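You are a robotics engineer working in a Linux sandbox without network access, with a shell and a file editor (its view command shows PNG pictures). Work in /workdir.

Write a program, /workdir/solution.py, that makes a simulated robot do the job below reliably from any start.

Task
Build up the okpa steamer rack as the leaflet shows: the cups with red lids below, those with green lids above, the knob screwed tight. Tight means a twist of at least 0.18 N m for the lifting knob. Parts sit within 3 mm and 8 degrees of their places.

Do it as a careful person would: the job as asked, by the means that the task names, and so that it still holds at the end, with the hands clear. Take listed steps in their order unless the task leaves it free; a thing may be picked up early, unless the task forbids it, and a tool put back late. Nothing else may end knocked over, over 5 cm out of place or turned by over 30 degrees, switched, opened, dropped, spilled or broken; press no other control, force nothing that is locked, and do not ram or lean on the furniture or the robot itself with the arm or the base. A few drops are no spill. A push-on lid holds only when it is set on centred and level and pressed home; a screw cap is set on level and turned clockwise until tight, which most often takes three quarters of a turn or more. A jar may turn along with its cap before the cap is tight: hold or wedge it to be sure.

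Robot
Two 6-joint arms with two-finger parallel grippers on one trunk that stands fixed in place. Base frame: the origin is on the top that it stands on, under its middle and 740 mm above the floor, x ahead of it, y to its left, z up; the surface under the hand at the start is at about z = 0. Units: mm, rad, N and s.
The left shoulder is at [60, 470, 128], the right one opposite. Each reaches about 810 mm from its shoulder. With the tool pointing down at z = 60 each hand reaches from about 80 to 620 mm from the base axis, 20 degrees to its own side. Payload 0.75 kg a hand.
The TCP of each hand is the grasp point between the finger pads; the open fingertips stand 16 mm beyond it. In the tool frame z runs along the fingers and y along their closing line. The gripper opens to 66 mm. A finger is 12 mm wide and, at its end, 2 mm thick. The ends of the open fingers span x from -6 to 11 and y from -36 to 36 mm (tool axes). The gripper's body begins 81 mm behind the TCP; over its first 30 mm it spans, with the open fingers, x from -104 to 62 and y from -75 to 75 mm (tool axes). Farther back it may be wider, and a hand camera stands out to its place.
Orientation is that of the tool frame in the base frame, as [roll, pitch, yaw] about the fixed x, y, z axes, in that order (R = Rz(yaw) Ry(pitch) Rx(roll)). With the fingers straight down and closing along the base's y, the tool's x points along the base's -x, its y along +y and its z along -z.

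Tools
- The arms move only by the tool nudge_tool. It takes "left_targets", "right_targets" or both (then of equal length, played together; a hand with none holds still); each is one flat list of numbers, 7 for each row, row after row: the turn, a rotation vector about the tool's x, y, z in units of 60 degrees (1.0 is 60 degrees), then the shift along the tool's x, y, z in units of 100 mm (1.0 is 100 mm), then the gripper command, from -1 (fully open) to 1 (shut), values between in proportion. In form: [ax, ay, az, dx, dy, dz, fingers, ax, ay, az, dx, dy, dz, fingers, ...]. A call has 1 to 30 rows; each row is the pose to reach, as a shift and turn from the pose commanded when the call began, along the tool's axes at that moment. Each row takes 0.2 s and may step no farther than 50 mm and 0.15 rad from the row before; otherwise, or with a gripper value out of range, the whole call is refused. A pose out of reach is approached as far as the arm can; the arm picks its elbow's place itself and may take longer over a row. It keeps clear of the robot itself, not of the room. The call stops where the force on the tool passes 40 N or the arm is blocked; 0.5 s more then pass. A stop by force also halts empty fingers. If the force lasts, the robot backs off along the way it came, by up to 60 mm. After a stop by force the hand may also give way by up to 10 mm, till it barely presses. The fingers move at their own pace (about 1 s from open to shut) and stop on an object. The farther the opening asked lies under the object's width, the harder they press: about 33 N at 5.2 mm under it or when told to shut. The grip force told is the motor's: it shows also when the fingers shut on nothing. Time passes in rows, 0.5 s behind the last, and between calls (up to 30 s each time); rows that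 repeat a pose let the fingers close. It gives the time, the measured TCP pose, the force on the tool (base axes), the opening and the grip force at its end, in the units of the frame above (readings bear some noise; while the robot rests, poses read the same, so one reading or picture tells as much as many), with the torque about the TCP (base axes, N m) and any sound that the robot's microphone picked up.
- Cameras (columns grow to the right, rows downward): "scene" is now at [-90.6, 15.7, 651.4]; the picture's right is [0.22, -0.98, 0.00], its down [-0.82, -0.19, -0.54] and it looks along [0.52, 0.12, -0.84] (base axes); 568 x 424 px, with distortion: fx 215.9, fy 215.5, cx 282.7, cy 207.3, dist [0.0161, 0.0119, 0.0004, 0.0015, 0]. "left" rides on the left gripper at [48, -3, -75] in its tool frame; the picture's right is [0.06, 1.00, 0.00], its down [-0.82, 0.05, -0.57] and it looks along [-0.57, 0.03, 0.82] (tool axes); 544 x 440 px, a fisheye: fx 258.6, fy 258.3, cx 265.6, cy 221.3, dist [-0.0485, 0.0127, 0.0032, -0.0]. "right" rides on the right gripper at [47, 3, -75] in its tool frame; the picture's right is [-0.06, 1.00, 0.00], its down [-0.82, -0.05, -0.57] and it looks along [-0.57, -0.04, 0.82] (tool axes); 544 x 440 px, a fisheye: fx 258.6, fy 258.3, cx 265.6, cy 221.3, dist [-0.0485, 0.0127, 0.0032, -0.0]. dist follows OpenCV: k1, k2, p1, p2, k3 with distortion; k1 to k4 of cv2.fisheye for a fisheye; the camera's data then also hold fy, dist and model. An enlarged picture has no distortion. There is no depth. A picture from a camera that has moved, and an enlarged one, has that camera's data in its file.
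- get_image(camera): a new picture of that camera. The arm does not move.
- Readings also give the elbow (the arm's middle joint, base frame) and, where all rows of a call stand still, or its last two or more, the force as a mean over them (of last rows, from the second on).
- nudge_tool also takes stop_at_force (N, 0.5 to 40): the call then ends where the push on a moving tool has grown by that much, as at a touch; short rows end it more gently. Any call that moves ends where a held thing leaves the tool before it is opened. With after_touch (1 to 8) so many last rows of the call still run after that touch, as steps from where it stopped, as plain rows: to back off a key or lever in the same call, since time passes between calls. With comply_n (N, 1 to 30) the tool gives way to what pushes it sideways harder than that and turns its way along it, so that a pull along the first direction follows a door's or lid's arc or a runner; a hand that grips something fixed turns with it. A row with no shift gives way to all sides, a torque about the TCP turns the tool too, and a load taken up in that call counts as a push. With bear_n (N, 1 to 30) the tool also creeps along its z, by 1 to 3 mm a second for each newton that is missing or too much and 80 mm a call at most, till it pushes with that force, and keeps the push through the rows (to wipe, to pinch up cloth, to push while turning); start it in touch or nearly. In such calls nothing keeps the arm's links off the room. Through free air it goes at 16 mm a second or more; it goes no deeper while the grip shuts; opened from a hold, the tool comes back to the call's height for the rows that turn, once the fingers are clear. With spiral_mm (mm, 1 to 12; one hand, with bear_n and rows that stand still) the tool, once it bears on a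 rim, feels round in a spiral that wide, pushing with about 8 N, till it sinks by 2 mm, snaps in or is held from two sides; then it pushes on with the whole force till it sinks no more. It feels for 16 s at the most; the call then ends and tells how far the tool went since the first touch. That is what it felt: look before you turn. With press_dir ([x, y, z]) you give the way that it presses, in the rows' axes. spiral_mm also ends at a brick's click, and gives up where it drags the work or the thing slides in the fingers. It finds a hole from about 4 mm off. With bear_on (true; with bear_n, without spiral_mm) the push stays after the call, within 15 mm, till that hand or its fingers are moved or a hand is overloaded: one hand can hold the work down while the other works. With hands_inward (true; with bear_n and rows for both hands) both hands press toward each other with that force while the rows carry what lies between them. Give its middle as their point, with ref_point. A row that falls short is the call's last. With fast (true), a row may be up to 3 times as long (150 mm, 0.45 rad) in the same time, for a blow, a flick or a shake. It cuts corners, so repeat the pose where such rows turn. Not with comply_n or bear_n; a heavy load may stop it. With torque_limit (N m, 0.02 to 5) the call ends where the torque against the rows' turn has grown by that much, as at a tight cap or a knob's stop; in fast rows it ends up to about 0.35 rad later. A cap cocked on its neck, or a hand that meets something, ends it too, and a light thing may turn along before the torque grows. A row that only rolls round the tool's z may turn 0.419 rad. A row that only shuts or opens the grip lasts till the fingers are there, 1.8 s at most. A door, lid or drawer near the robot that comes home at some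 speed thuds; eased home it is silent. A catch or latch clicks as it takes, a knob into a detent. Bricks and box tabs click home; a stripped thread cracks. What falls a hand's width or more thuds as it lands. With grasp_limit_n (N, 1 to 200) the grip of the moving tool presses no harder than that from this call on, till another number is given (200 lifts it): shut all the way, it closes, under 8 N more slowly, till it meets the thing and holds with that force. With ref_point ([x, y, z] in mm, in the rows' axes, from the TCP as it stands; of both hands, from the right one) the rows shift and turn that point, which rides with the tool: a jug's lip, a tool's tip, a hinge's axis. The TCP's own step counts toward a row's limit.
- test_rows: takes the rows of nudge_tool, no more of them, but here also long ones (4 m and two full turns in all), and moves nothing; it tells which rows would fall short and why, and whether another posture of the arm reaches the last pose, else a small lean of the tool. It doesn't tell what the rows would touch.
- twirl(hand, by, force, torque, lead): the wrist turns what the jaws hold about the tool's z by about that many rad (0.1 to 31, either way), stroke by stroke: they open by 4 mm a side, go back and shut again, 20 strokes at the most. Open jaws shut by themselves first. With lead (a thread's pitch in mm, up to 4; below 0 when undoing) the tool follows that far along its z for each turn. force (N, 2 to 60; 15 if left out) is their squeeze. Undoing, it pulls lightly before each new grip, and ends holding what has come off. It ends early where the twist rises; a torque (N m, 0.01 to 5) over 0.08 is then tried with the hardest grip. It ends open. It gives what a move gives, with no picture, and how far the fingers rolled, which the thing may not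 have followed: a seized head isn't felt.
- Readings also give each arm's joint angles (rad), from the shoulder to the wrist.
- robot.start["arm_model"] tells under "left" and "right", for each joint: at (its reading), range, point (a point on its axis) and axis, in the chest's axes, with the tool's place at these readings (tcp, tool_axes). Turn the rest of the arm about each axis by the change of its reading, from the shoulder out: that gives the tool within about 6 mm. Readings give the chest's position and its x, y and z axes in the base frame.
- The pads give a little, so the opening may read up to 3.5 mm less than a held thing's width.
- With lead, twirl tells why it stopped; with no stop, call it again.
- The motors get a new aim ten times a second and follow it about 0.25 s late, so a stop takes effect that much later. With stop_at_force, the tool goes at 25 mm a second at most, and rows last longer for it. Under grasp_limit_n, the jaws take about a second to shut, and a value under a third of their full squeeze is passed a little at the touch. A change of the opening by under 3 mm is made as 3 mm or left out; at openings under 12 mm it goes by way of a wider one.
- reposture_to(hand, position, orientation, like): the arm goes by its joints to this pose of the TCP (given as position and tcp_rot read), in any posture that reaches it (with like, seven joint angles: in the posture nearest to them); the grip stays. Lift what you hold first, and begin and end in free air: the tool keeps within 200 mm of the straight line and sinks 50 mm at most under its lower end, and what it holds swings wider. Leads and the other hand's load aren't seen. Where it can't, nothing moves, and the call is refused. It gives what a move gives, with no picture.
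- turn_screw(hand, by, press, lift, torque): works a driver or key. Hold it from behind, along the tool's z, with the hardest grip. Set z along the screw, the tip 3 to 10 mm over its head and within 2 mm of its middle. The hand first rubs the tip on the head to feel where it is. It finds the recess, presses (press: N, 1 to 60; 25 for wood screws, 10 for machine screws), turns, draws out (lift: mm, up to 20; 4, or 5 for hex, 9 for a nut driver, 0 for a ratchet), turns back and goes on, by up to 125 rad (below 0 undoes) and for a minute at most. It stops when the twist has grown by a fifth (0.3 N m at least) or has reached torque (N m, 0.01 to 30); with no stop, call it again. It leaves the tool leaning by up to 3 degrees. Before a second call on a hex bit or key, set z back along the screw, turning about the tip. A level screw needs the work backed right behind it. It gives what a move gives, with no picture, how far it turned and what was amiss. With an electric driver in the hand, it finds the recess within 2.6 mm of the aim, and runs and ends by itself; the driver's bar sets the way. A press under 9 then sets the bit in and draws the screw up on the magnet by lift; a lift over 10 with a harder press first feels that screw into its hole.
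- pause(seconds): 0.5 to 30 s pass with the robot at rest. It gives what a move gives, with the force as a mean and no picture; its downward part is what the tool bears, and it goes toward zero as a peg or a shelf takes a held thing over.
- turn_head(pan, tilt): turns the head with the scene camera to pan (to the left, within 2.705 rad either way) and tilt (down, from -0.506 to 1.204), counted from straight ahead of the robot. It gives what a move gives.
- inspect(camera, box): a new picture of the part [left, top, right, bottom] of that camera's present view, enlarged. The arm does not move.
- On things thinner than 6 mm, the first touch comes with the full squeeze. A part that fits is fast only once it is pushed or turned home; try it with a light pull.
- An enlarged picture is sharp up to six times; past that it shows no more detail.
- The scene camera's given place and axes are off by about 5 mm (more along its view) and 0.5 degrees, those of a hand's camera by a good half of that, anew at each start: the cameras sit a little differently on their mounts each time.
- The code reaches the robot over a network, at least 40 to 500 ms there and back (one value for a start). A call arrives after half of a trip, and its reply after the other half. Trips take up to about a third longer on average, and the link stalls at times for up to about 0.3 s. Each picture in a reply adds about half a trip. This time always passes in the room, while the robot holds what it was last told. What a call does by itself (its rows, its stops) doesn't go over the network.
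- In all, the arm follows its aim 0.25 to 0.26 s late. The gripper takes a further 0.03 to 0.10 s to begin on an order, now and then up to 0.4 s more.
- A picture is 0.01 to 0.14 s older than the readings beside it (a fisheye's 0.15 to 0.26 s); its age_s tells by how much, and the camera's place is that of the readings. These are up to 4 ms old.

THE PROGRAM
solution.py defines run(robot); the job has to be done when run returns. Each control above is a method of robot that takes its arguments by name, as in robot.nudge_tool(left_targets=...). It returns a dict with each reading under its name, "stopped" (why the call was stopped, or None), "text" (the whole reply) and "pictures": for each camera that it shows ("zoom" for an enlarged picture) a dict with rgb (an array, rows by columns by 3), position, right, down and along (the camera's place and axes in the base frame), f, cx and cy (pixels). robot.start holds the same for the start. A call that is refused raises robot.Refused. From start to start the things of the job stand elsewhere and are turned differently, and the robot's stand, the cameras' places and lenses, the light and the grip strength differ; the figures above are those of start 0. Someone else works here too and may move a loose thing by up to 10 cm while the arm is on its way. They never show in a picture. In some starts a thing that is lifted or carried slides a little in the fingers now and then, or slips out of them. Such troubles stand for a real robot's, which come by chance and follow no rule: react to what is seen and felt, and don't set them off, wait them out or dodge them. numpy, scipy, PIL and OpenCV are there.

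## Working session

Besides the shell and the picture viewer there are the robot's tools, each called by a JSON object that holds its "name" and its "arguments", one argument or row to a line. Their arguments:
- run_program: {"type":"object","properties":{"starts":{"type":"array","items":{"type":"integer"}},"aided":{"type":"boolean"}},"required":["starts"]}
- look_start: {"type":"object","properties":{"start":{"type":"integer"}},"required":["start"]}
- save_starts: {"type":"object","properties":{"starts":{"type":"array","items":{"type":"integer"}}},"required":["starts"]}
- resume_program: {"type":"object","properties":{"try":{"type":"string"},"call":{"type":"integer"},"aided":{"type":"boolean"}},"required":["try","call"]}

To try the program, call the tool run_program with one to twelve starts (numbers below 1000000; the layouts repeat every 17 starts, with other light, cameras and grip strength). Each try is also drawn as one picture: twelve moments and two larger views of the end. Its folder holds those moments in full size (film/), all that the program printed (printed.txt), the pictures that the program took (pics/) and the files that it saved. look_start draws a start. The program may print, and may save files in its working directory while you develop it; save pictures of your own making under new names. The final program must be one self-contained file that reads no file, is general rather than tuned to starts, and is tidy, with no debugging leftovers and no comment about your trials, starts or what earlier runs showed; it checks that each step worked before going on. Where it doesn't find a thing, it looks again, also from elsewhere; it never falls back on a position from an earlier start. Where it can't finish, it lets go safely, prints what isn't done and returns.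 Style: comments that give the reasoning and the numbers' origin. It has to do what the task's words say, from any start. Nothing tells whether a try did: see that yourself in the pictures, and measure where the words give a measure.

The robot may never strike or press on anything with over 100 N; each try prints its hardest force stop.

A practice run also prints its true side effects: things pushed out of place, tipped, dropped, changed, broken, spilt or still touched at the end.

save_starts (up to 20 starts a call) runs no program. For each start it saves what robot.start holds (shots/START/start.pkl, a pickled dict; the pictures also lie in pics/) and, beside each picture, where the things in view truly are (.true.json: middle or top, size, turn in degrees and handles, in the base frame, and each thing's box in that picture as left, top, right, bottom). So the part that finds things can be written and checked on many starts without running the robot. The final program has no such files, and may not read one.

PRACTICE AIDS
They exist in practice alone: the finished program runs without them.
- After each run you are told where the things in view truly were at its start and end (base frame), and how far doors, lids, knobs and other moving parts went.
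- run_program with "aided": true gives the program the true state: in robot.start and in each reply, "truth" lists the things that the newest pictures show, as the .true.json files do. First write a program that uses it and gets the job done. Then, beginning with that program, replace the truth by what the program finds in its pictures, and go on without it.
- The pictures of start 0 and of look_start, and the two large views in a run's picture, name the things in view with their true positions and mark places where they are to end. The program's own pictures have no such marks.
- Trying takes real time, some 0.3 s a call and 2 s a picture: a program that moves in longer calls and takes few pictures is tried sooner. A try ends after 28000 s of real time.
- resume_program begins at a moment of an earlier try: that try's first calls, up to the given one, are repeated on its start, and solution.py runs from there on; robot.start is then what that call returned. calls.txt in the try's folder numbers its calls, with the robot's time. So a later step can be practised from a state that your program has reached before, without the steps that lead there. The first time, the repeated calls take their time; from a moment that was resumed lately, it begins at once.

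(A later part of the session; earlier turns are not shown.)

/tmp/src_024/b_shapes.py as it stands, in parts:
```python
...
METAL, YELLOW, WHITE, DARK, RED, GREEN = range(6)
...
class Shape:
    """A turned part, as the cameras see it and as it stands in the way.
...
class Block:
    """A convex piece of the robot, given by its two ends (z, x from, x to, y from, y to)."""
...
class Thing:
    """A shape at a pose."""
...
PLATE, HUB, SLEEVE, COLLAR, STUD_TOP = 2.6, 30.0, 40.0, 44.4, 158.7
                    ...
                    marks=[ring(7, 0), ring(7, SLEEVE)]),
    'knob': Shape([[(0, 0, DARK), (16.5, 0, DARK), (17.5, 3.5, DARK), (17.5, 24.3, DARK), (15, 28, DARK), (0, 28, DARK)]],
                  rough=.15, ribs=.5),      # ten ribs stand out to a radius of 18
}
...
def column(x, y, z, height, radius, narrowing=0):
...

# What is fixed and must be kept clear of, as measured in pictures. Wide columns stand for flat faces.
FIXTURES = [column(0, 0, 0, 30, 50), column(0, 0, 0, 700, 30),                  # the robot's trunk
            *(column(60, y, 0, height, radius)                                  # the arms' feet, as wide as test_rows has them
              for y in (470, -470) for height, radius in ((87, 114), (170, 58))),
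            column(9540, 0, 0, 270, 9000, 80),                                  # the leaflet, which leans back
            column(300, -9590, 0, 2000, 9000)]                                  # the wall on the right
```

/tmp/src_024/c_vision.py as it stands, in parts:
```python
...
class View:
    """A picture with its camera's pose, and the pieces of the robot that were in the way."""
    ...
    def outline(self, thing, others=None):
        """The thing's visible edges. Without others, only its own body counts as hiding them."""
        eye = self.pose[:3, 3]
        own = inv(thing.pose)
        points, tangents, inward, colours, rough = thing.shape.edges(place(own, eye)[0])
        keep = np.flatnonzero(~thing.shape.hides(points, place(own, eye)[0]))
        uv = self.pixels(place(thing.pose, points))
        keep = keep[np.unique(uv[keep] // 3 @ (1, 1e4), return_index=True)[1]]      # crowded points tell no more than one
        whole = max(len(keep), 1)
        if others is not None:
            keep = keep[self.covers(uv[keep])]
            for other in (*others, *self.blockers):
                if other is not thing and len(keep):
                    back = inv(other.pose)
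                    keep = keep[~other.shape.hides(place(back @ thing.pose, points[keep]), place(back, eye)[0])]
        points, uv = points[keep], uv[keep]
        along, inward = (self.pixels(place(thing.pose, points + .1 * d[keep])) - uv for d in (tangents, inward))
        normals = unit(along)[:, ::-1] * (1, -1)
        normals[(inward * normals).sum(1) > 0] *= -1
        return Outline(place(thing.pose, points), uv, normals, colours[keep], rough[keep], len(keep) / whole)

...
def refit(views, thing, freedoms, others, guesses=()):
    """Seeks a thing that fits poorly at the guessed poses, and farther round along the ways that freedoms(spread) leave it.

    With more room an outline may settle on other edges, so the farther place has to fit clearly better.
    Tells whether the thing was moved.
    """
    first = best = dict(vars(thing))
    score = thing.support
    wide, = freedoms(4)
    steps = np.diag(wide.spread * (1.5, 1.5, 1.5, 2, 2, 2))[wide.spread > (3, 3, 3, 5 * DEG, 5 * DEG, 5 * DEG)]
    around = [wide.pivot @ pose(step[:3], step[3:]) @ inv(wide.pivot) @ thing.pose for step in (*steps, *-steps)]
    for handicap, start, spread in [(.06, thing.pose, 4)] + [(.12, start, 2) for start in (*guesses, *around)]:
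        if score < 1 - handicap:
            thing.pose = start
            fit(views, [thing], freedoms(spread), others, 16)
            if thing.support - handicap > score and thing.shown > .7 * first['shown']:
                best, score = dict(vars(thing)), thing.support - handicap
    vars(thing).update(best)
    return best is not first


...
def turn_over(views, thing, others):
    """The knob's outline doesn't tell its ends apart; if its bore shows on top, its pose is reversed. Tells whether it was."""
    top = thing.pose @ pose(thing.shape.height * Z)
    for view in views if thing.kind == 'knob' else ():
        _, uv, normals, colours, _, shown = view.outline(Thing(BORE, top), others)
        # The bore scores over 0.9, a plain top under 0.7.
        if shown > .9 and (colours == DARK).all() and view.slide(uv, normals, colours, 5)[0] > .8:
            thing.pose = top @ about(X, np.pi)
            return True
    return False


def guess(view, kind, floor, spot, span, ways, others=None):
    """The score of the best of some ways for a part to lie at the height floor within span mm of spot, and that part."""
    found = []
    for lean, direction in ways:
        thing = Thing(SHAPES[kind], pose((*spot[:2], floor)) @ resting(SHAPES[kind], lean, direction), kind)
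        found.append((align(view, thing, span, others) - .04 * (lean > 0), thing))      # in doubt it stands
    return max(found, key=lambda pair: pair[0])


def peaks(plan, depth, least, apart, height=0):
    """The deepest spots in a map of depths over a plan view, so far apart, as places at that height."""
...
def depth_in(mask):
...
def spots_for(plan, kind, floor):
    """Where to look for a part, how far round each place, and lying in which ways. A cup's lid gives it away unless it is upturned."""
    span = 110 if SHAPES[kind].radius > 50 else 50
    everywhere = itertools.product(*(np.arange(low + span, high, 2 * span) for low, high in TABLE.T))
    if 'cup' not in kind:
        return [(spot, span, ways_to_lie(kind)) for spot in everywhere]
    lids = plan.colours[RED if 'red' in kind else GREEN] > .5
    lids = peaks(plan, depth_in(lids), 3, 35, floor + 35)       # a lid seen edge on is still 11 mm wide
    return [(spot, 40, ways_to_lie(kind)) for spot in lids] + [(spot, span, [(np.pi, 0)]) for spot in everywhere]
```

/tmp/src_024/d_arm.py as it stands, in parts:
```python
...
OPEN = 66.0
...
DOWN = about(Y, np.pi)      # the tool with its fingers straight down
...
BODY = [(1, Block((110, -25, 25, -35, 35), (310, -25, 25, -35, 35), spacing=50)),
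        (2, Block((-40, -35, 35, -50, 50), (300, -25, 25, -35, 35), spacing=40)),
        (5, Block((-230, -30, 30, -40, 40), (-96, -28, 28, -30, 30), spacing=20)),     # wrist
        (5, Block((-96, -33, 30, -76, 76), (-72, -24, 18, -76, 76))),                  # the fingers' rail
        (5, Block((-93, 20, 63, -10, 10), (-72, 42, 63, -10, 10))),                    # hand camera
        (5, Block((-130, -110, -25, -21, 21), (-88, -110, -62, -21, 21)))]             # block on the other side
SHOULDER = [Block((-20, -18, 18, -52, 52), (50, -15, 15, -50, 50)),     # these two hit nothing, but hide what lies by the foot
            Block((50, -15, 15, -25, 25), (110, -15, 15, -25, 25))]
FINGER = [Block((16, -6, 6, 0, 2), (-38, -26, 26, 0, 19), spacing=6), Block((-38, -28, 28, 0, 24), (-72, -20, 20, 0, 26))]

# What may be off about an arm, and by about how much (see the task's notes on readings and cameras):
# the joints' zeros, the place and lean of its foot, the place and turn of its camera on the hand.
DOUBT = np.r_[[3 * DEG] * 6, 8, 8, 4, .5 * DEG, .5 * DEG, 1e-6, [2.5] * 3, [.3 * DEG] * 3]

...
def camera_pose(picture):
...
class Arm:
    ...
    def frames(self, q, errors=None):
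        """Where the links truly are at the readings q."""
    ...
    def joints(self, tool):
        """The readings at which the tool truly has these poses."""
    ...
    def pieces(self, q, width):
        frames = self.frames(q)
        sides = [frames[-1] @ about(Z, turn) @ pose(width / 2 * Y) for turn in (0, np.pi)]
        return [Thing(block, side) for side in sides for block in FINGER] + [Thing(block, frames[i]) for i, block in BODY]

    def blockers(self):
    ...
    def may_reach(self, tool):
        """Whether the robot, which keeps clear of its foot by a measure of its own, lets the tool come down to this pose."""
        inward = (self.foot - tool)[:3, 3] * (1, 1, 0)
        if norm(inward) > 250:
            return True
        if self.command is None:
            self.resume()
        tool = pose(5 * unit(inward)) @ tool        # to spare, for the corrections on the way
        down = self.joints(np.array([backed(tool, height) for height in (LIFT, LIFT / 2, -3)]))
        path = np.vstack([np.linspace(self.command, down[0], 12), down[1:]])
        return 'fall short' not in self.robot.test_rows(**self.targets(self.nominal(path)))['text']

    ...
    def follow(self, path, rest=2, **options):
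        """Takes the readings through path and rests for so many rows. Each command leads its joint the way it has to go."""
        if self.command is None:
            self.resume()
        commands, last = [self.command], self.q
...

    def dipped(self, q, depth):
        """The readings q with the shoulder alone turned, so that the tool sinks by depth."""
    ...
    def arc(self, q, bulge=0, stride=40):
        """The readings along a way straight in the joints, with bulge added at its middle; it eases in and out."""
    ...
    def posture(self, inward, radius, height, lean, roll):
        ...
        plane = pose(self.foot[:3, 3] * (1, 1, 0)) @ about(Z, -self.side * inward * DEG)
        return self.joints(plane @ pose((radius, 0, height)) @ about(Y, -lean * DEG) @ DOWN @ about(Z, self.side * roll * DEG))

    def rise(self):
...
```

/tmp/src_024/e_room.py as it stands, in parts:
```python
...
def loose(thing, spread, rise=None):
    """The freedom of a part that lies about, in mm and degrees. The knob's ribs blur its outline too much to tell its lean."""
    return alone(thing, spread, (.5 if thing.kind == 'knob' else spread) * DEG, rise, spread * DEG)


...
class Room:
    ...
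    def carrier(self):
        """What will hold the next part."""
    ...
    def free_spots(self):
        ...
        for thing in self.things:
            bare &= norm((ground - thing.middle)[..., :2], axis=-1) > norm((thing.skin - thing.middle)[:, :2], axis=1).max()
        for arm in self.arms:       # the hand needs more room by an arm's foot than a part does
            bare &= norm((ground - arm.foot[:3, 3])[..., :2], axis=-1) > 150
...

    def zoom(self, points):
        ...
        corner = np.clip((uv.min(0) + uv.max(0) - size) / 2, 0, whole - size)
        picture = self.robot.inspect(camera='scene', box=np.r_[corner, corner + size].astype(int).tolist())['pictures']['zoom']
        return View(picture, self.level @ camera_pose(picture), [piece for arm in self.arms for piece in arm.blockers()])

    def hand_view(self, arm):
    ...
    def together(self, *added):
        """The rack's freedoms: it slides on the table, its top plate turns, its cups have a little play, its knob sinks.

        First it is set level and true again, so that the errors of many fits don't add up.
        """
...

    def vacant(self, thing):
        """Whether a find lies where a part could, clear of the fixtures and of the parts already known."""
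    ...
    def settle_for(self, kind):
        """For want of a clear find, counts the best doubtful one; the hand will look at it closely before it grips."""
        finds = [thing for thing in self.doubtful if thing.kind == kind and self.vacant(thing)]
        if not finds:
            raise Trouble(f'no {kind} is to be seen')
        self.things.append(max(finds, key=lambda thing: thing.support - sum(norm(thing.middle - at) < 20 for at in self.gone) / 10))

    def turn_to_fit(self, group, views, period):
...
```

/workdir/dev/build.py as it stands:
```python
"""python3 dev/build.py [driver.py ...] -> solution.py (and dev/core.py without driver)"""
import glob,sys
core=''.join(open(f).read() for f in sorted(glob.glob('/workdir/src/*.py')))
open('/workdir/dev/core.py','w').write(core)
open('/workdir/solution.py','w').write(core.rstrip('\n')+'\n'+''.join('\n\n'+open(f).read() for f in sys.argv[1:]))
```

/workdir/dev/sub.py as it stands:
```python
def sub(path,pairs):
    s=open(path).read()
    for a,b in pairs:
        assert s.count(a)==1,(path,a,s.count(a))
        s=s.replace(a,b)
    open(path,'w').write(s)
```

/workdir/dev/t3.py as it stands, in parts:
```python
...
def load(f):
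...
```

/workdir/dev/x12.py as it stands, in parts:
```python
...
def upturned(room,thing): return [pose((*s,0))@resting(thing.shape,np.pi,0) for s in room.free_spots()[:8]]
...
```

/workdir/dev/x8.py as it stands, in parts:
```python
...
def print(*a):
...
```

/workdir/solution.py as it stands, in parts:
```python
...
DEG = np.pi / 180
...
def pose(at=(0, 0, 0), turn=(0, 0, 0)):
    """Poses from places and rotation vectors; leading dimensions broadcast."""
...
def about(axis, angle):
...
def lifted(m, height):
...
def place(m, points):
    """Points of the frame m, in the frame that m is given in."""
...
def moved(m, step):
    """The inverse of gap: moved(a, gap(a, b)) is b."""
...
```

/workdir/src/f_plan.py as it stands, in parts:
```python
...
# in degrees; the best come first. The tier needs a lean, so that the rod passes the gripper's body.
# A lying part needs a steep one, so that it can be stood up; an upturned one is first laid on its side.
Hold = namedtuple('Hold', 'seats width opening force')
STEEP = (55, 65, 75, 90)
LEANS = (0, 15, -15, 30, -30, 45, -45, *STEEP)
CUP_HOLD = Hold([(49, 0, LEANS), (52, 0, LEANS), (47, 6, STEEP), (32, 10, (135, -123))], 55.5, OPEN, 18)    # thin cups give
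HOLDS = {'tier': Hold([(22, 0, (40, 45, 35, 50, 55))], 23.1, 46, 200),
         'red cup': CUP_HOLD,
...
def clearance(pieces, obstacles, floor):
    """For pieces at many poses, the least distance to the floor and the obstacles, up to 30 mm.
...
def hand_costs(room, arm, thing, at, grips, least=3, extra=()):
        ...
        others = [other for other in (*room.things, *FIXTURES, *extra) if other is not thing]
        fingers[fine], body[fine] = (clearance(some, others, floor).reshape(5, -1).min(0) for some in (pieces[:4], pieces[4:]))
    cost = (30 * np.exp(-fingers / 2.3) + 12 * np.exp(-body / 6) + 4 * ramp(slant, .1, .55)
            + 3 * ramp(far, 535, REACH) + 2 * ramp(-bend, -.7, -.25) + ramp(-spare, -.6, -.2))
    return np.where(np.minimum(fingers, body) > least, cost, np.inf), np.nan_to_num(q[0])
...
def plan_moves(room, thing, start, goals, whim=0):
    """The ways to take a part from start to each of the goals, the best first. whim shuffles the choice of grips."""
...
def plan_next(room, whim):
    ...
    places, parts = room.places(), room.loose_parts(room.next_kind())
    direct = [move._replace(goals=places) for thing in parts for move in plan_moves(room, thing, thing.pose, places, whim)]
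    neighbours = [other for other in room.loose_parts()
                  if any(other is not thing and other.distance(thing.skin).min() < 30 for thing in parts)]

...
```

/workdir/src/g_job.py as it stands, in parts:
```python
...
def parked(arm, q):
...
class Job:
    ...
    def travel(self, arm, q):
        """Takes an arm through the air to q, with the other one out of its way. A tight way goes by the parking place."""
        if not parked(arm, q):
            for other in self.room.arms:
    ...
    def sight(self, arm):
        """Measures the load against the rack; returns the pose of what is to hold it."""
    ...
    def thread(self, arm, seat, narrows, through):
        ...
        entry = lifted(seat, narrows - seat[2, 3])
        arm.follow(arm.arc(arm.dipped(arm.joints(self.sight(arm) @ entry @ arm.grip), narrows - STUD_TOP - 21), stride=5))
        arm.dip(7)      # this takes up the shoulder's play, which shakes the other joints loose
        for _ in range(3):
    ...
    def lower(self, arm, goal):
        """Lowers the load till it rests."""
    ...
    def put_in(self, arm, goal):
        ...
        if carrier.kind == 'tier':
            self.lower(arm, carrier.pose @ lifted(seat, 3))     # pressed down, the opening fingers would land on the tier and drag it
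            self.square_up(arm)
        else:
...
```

View /workdir/start0/pics/000_scene.png

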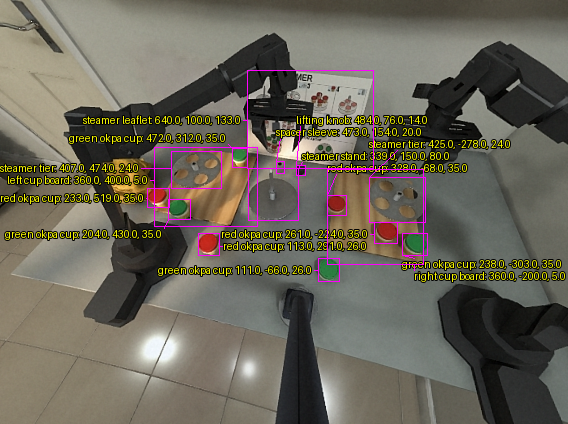

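```bash
cd /workdir && PYTHONPATH=$PYTHONPATH:dev python3 - <<'EOF'
from sub import sub
sub('src/b_shapes.py',[
("""    'knob': Shape([[(0, 0, DARK), (16.5, 0, DARK), (17.5, 3.5, DARK), (17.5, 24.3, DARK), (15, 28, DARK), (0, 28, DARK)]],
""","""    'knob': Shape([[(r, z, DARK) for r, z in ((0, 0), (16.5, 0), (17.5, 3.5), (17.5, 24.3), (15, 28), (0, 28))]],
"""),
("""# What is fixed and must be kept clear of, as measured in pictures. Wide columns stand for flat faces.
FIXTURES = [column(0, 0, 0, 30, 50), column(0, 0, 0, 700, 30),                  # the robot's trunk
            *(column(60, y, 0, height, radius)                                  # the arms' feet, as wide as test_rows has them
              for y in (470, -470) for height, radius in ((87, 114), (170, 58))),
            column(9540, 0, 0, 270, 9000, 80),                                  # the leaflet, which leans back
            column(300, -9590, 0, 2000, 9000)]                                  # the wall on the right
""","""# What the arms keep clear of besides the parts, with margins round what the pictures show of it.
# Wide columns stand for flat faces.
FIXTURES = [column(0, 0, 0, 30, 50), column(0, 0, 0, 700, 30),      # the robot's trunk
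            *(column(60, y, 0, height, radius)                      # the arms' feet, as wide as test_rows has them
              for y in (470, -470) for height, radius in ((87, 114), (170, 58))),
            column(9540, 0, 0, 270, 9000, 80),                      # the table's far side, where the leaflet leans back
            column(300, -9590, 0, 2000, 9000)]                      # the wall on the right
"""),
])
sub('src/c_vision.py',[
("""        keep = keep[np.unique(uv[keep] // 3 @ (1, 1e4), return_index=True)[1]]      # crowded points tell no more than one
""","""        # Points that crowd within 3 pixels tell no more than one does.
        keep = keep[np.unique(uv[keep] // 3 @ (1, 1e4), return_index=True)[1]]
"""),
('''    """Seeks a thing that fits poorly at the guessed poses, and farther round along the ways that freedoms(spread) leave it.

    With more room an outline may settle on other edges, so the farther place has to fit clearly better.
    Tells whether the thing was moved.
''','''    """Seeks a poorly fitting thing at the guessed poses, and farther round. Tells whether it was moved.

    freedoms(spread) gives the ways in which it may move. With more room an outline
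    may settle on other edges, so the farther place has to fit clearly better.
'''),
('''    """The knob's outline doesn't tell its ends apart; if its bore shows on top, its pose is reversed. Tells whether it was."""
''','''    """Reverses the knob's pose if its bore shows on top, as its outline is alike both ways. Tells whether it did."""
'''),
('''    """The score of the best of some ways for a part to lie at the height floor within span mm of spot, and that part."""
''','''    """Tries a part lying in some ways at the height floor, within span mm of spot: the best score and its part."""
'''),
('''    """Where to look for a part, how far round each place, and lying in which ways. A cup's lid gives it away unless it is upturned."""
''','''    """Where to look for a part, how far round each place, and lying in which ways."""
'''),
("""    lids = plan.colours[RED if 'red' in kind else GREEN] > .5
""","""    lids = plan.colours[RED if 'red' in kind else GREEN] > .5       # they give a cup away, unless it is upturned
"""),
("""    lids = peaks(plan, depth_in(lids), 3, 35, floor + 35)       # a lid""","""    lids = peaks(plan, depth_in(lids), 3, 35, floor + 35)           # a lid"""),
])
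sub('src/d_arm.py',[
("""SHOULDER = [Block((-20, -18, 18, -52, 52), (50, -15, 15, -50, 50)),     # these two hit nothing, but hide what lies by the foot
            Block((50, -15, 15, -25, 25), (110, -15, 15, -25, 25))]
FINGER = [Block((16, -6, 6, 0, 2), (-38, -26, 26, 0, 19), spacing=6), Block((-38, -28, 28, 0, 24), (-72, -20, 20, 0, 26))]
""","""FINGER = [Block((16, -6, 6, 0, 2), (-38, -26, 26, 0, 19), spacing=6),
          Block((-38, -28, 28, 0, 24), (-72, -20, 20, 0, 26))]
SHOULDER = [Block((-20, -18, 18, -52, 52), (50, -15, 15, -50, 50)),     # it can hit nothing, but it hides things
            Block((50, -15, 15, -25, 25), (110, -15, 15, -25, 25))]
"""),
("""        return [Thing(block, side) for side in sides for block in FINGER] + [Thing(block, frames[i]) for i, block in BODY]
""","""        fingers = [Thing(block, side) for side in sides for block in FINGER]
        return fingers + [Thing(block, frames[i]) for i, block in BODY]
"""),
('''        """Whether the robot, which keeps clear of its foot by a measure of its own, lets the tool come down to this pose."""
''','''        """Whether the robot, which keeps clear of its foot by its own measure, lets the tool come down to this pose."""
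'''),
('''        """Takes the readings through path and rests for so many rows. Each command leads its joint the way it has to go."""
''','''        """Takes the readings through path and rests for so many rows. A command leads its joint the way it is to go."""
'''),
("""        return self.joints(plane @ pose((radius, 0, height)) @ about(Y, -lean * DEG) @ DOWN @ about(Z, self.side * roll * DEG))
""","""        turn = about(Y, -lean * DEG) @ DOWN @ about(Z, self.side * roll * DEG)
        return self.joints(plane @ pose((radius, 0, height)) @ turn)
"""),
])
sub('src/e_room.py',[
('''    """The freedom of a part that lies about, in mm and degrees. The knob's ribs blur its outline too much to tell its lean."""
''','''    """The freedom of a part that lies about, in mm and degrees. The knob's ribbed outline doesn't tell its lean."""
'''),
("""            bare &= norm((ground - thing.middle)[..., :2], axis=-1) > norm((thing.skin - thing.middle)[:, :2], axis=1).max()
""","""            footprint = norm((thing.skin - thing.middle)[:, :2], axis=1).max()
            bare &= norm((ground - thing.middle)[..., :2], axis=-1) > footprint
"""),
("""        picture = self.robot.inspect(camera='scene', box=np.r_[corner, corner + size].astype(int).tolist())['pictures']['zoom']
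        return View(picture, self.level @ camera_pose(picture), [piece for arm in self.arms for piece in arm.blockers()])
""","""        box = np.r_[corner, corner + size].astype(int).tolist()
        picture = self.robot.inspect(camera='scene', box=box)['pictures']['zoom']
        blockers = [piece for arm in self.arms for piece in arm.blockers()]
        return View(picture, self.level @ camera_pose(picture), blockers)
"""),
('''        """The rack's freedoms: it slides on the table, its top plate turns, its cups have a little play, its knob sinks.
''','''        """The rack's freedoms: it slides on the table, its top plate turns, its cups have some play, its knob sinks.
'''),
('''        finds = [thing for thing in self.doubtful if thing.kind == kind and self.vacant(thing)]
''','''        def promise(thing):
            return thing.support - sum(norm(thing.middle - at) < 20 for at in self.gone) / 10

        finds = [thing for thing in self.doubtful if thing.kind == kind and self.vacant(thing)]
'''),
("""        self.things.append(max(finds, key=lambda thing: thing.support - sum(norm(thing.middle - at) < 20 for at in self.gone) / 10))
""","""        self.things.append(max(finds, key=promise))
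"""),
])
sub('src/f_plan.py',[
("""CUP_HOLD = Hold([(49, 0, LEANS), (52, 0, LEANS), (47, 6, STEEP), (32, 10, (135, -123))], 55.5, OPEN, 18)    # thin cups give
""","""CUP_HOLD = Hold([(49, 0, LEANS), (52, 0, LEANS), (47, 6, STEEP), (32, 10, (135, -123))], 55.5, OPEN, 18)
"""),
("""# A lying part needs a steep one, so that it can be stood up; an upturned one is first laid on its side.
""","""# A lying part needs a steep one, so that it can be stood up; an upturned one is first laid on its side.
# Thin cups give in a grip, so they get about half of the full squeeze.
"""),
("""        fingers[fine], body[fine] = (clearance(some, others, floor).reshape(5, -1).min(0) for some in (pieces[:4], pieces[4:]))
""","""        fingers[fine], body[fine] = (clearance(some, others, floor).reshape(5, -1).min(0)
                                     for some in (pieces[:4], pieces[4:]))
"""),
("""    direct = [move._replace(goals=places) for thing in parts for move in plan_moves(room, thing, thing.pose, places, whim)]
""","""    direct = [move._replace(goals=places)
              for thing in parts for move in plan_moves(room, thing, thing.pose, places, whim)]
"""),
])
sub('src/g_job.py',[
('''        """Takes an arm through the air to q, with the other one out of its way. A tight way goes by the parking place."""
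''','''        """Takes an arm through the air to q, with the other one parked. A tight way goes by its own parking place."""
'''),
("""        arm.follow(arm.arc(arm.dipped(arm.joints(self.sight(arm) @ entry @ arm.grip), narrows - STUD_TOP - 21), stride=5))
""","""        entered = arm.joints(self.sight(arm) @ entry @ arm.grip)
        arm.follow(arm.arc(arm.dipped(entered, narrows - STUD_TOP - 21), stride=5))     # a dip's way back, over the stud
"""),
("""            self.lower(arm, carrier.pose @ lifted(seat, 3))     # pressed down, the opening fingers would land on the tier and drag it
""","""            # A cup is not pressed down, or the opening fingers would land on the tier and drag it round.
            self.lower(arm, carrier.pose @ lifted(seat, 3))
"""),
])
EOF
awk 'length > 120 {print FILENAME":"FNR": "length": "$0}' src/*.py; python3 dev/build.py; python3 -c "import ast;ast.parse(open('solution.py').read())"; python3 -c "import solution" ; grep -n -i -E "trial|start [0-9]|run [0-9]|debug|earlier|layout" solution.py; diff <(cat /tmp/src_024/*.py) solution.py | grep -c '^[<>]'
```

```text
src/g_job.py:132: 121:         arm.follow(arm.arc(arm.dipped(entered, narrows - STUD_TOP - 21), stride=5))     # a dip's way back, over the stud
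82
```

```bash
cd /workdir && PYTHONPATH=$PYTHONPATH:dev python3 - <<'EOF'
from sub import sub
sub('src/g_job.py',[("stride=5))     # a dip's way back, over the stud","stride=5))     # over the stud, on the dips' arc")])
import json,glob
for d in sorted(glob.glob('shots/*'),key=lambda s:int(s.split('/')[1]))[:20]:
    fs=glob.glob(d+'/pics/*scene*.true.json')
    if not fs: continue
    t=json.load(open(fs[0]))
    t=t if isinstance(t,list) else t.get('things',t)
    print(d,[ (x.get('middle') or x.get('top'),x.get('size'),x.get('turn')) for x in t if 'leaflet' in x['name']])
EOF
awk 'length > 120 {print FILENAME":"FNR": "length": "$0}' src/*.py
```

```text
shots/0 [(None, [420.0, 193.0, 265.0], None)]
shots/1 []
shots/2 []
shots/3 [(None, [420.0, 193.0, 265.0], None)]
shots/4 [(None, [420.0, 193.0, 265.0], None)]
shots/5 []
shots/6 [(None, [420.0, 193.0, 265.0], None)]
shots/7 []
shots/8 [(None, [420.0, 193.0, 265.0], None)]
shots/9 []
shots/10 []
shots/11 [(None, [420.0, 193.0, 265.0], None)]
shots/12 []
shots/13 [(None, [420.0, 193.0, 265.0], None)]
shots/14 []
shots/15 [(None, [420.0, 193.0, 265.0], None)]
shots/16 []
src/g_job.py:132: 121:         arm.follow(arm.arc(arm.dipped(entered, narrows - STUD_TOP - 21), stride=5))     # over the stud, on the dips' arc
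```

```bash
cd /workdir && PYTHONPATH=$PYTHONPATH:dev python3 - <<'EOF'
from sub import sub
sub('src/g_job.py',[("stride=5))     # over the stud, on the dips' arc","stride=5))     # 21 mm over the stud")])
import json,glob
for d in sorted(glob.glob('shots/*'),key=lambda s:int(s.split('/')[1]))[:20]:
    fs=glob.glob(d+'/pics/*scene*.true.json')
    if not fs: continue
    t=json.load(open(fs[0]))
    t=t if isinstance(t,list) else t.get('things',t)
    print(d,[ x for x in t if 'leaflet' in x['name']], [x['name'] for x in t if not any(k in x['name'] for k in ('cup','tier','stand','knob','sleeve','leaflet'))])
EOF
awk 'length > 120 {print FILENAME":"FNR": "length": "$0}' src/*.py
```

```text
shots/0 [{'name': 'steamer leaflet', 'centre': [640.0, 100.0, 133.0], 'size': [420.0, 193.0, 265.0], 'yaw': -90.0, 'tilt': 0, 'foot_top_z': [0.0, 265.0], 'box': [247, 70, 373, 168]}] []
shots/1 [] ['yellow t-shirt']
shots/2 [] ['yellow t-shirt']
shots/3 [{'name': 'steamer leaflet', 'centre': [639.0, 170.0, 133.0], 'size': [420.0, 193.0, 265.0], 'yaw': -89.0, 'tilt': 0, 'foot_top_z': [0.0, 265.0], 'box': [228, 59, 365, 173]}] []
shots/4 [{'name': 'steamer leaflet', 'centre': [640.0, 50.0, 133.0], 'size': [420.0, 193.0, 265.0], 'yaw': -90.0, 'tilt': 0, 'foot_top_z': [0.0, 265.0], 'box': [250, 61, 380, 165]}] []
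shots/5 [] ['yellow t-shirt']
shots/6 [{'name': 'steamer leaflet', 'centre': [643.0, 51.0, 133.0], 'size': [420.0, 193.0, 265.0], 'yaw': -89.0, 'tilt': 0, 'foot_top_z': [0.0, 265.0], 'box': [193, -9, 355, 115]}] []
shots/7 [] ['yellow t-shirt']
shots/8 [{'name': 'steamer leaflet', 'centre': [640.0, 100.0, 133.0], 'size': [420.0, 193.0, 265.0], 'yaw': -90.0, 'tilt': 0, 'foot_top_z': [0.0, 265.0], 'box': [233, 41, 388, 166]}] []
shots/9 [] ['yellow t-shirt']
shots/10 [] ['yellow t-shirt']
shots/11 [{'name': 'steamer leaflet', 'centre': [649.0, 124.0, 133.0], 'size': [420.0, 193.0, 265.0], 'yaw': -90.0, 'tilt': 0, 'foot_top_z': [0.0, 265.0], 'box': [229, 56, 365, 167]}] []
shots/12 [] ['yellow t-shirt']
shots/13 [{'name': 'steamer leaflet', 'centre': [640.0, 245.0, 133.0], 'size': [420.0, 193.0, 265.0], 'yaw': -89.0, 'tilt': 0, 'foot_top_z': [0.0, 265.0], 'box': [218, -9, 356, 123]}] []
shots/14 [] ['yellow t-shirt']
shots/15 [{'name': 'steamer leaflet', 'centre': [640.0, 50.0, 133.0], 'size': [420.0, 193.0, 265.0], 'yaw': -90.0, 'tilt': 0, 'foot_top_z': [0.0, 265.0], 'box': [193, 73, 338, 175]}] []
shots/16 [] ['yellow t-shirt']
```

```bash
cd /workdir && python3 dev/build.py && python3 -c "import solution; print('ok')" && rm -rf /tmp/src_025 && cp -r src /tmp/src_025 && md5sum solution.py
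```

```text
ok
0d85b5e5f6b4848c4eae6b4c6041577a  solution.py
```

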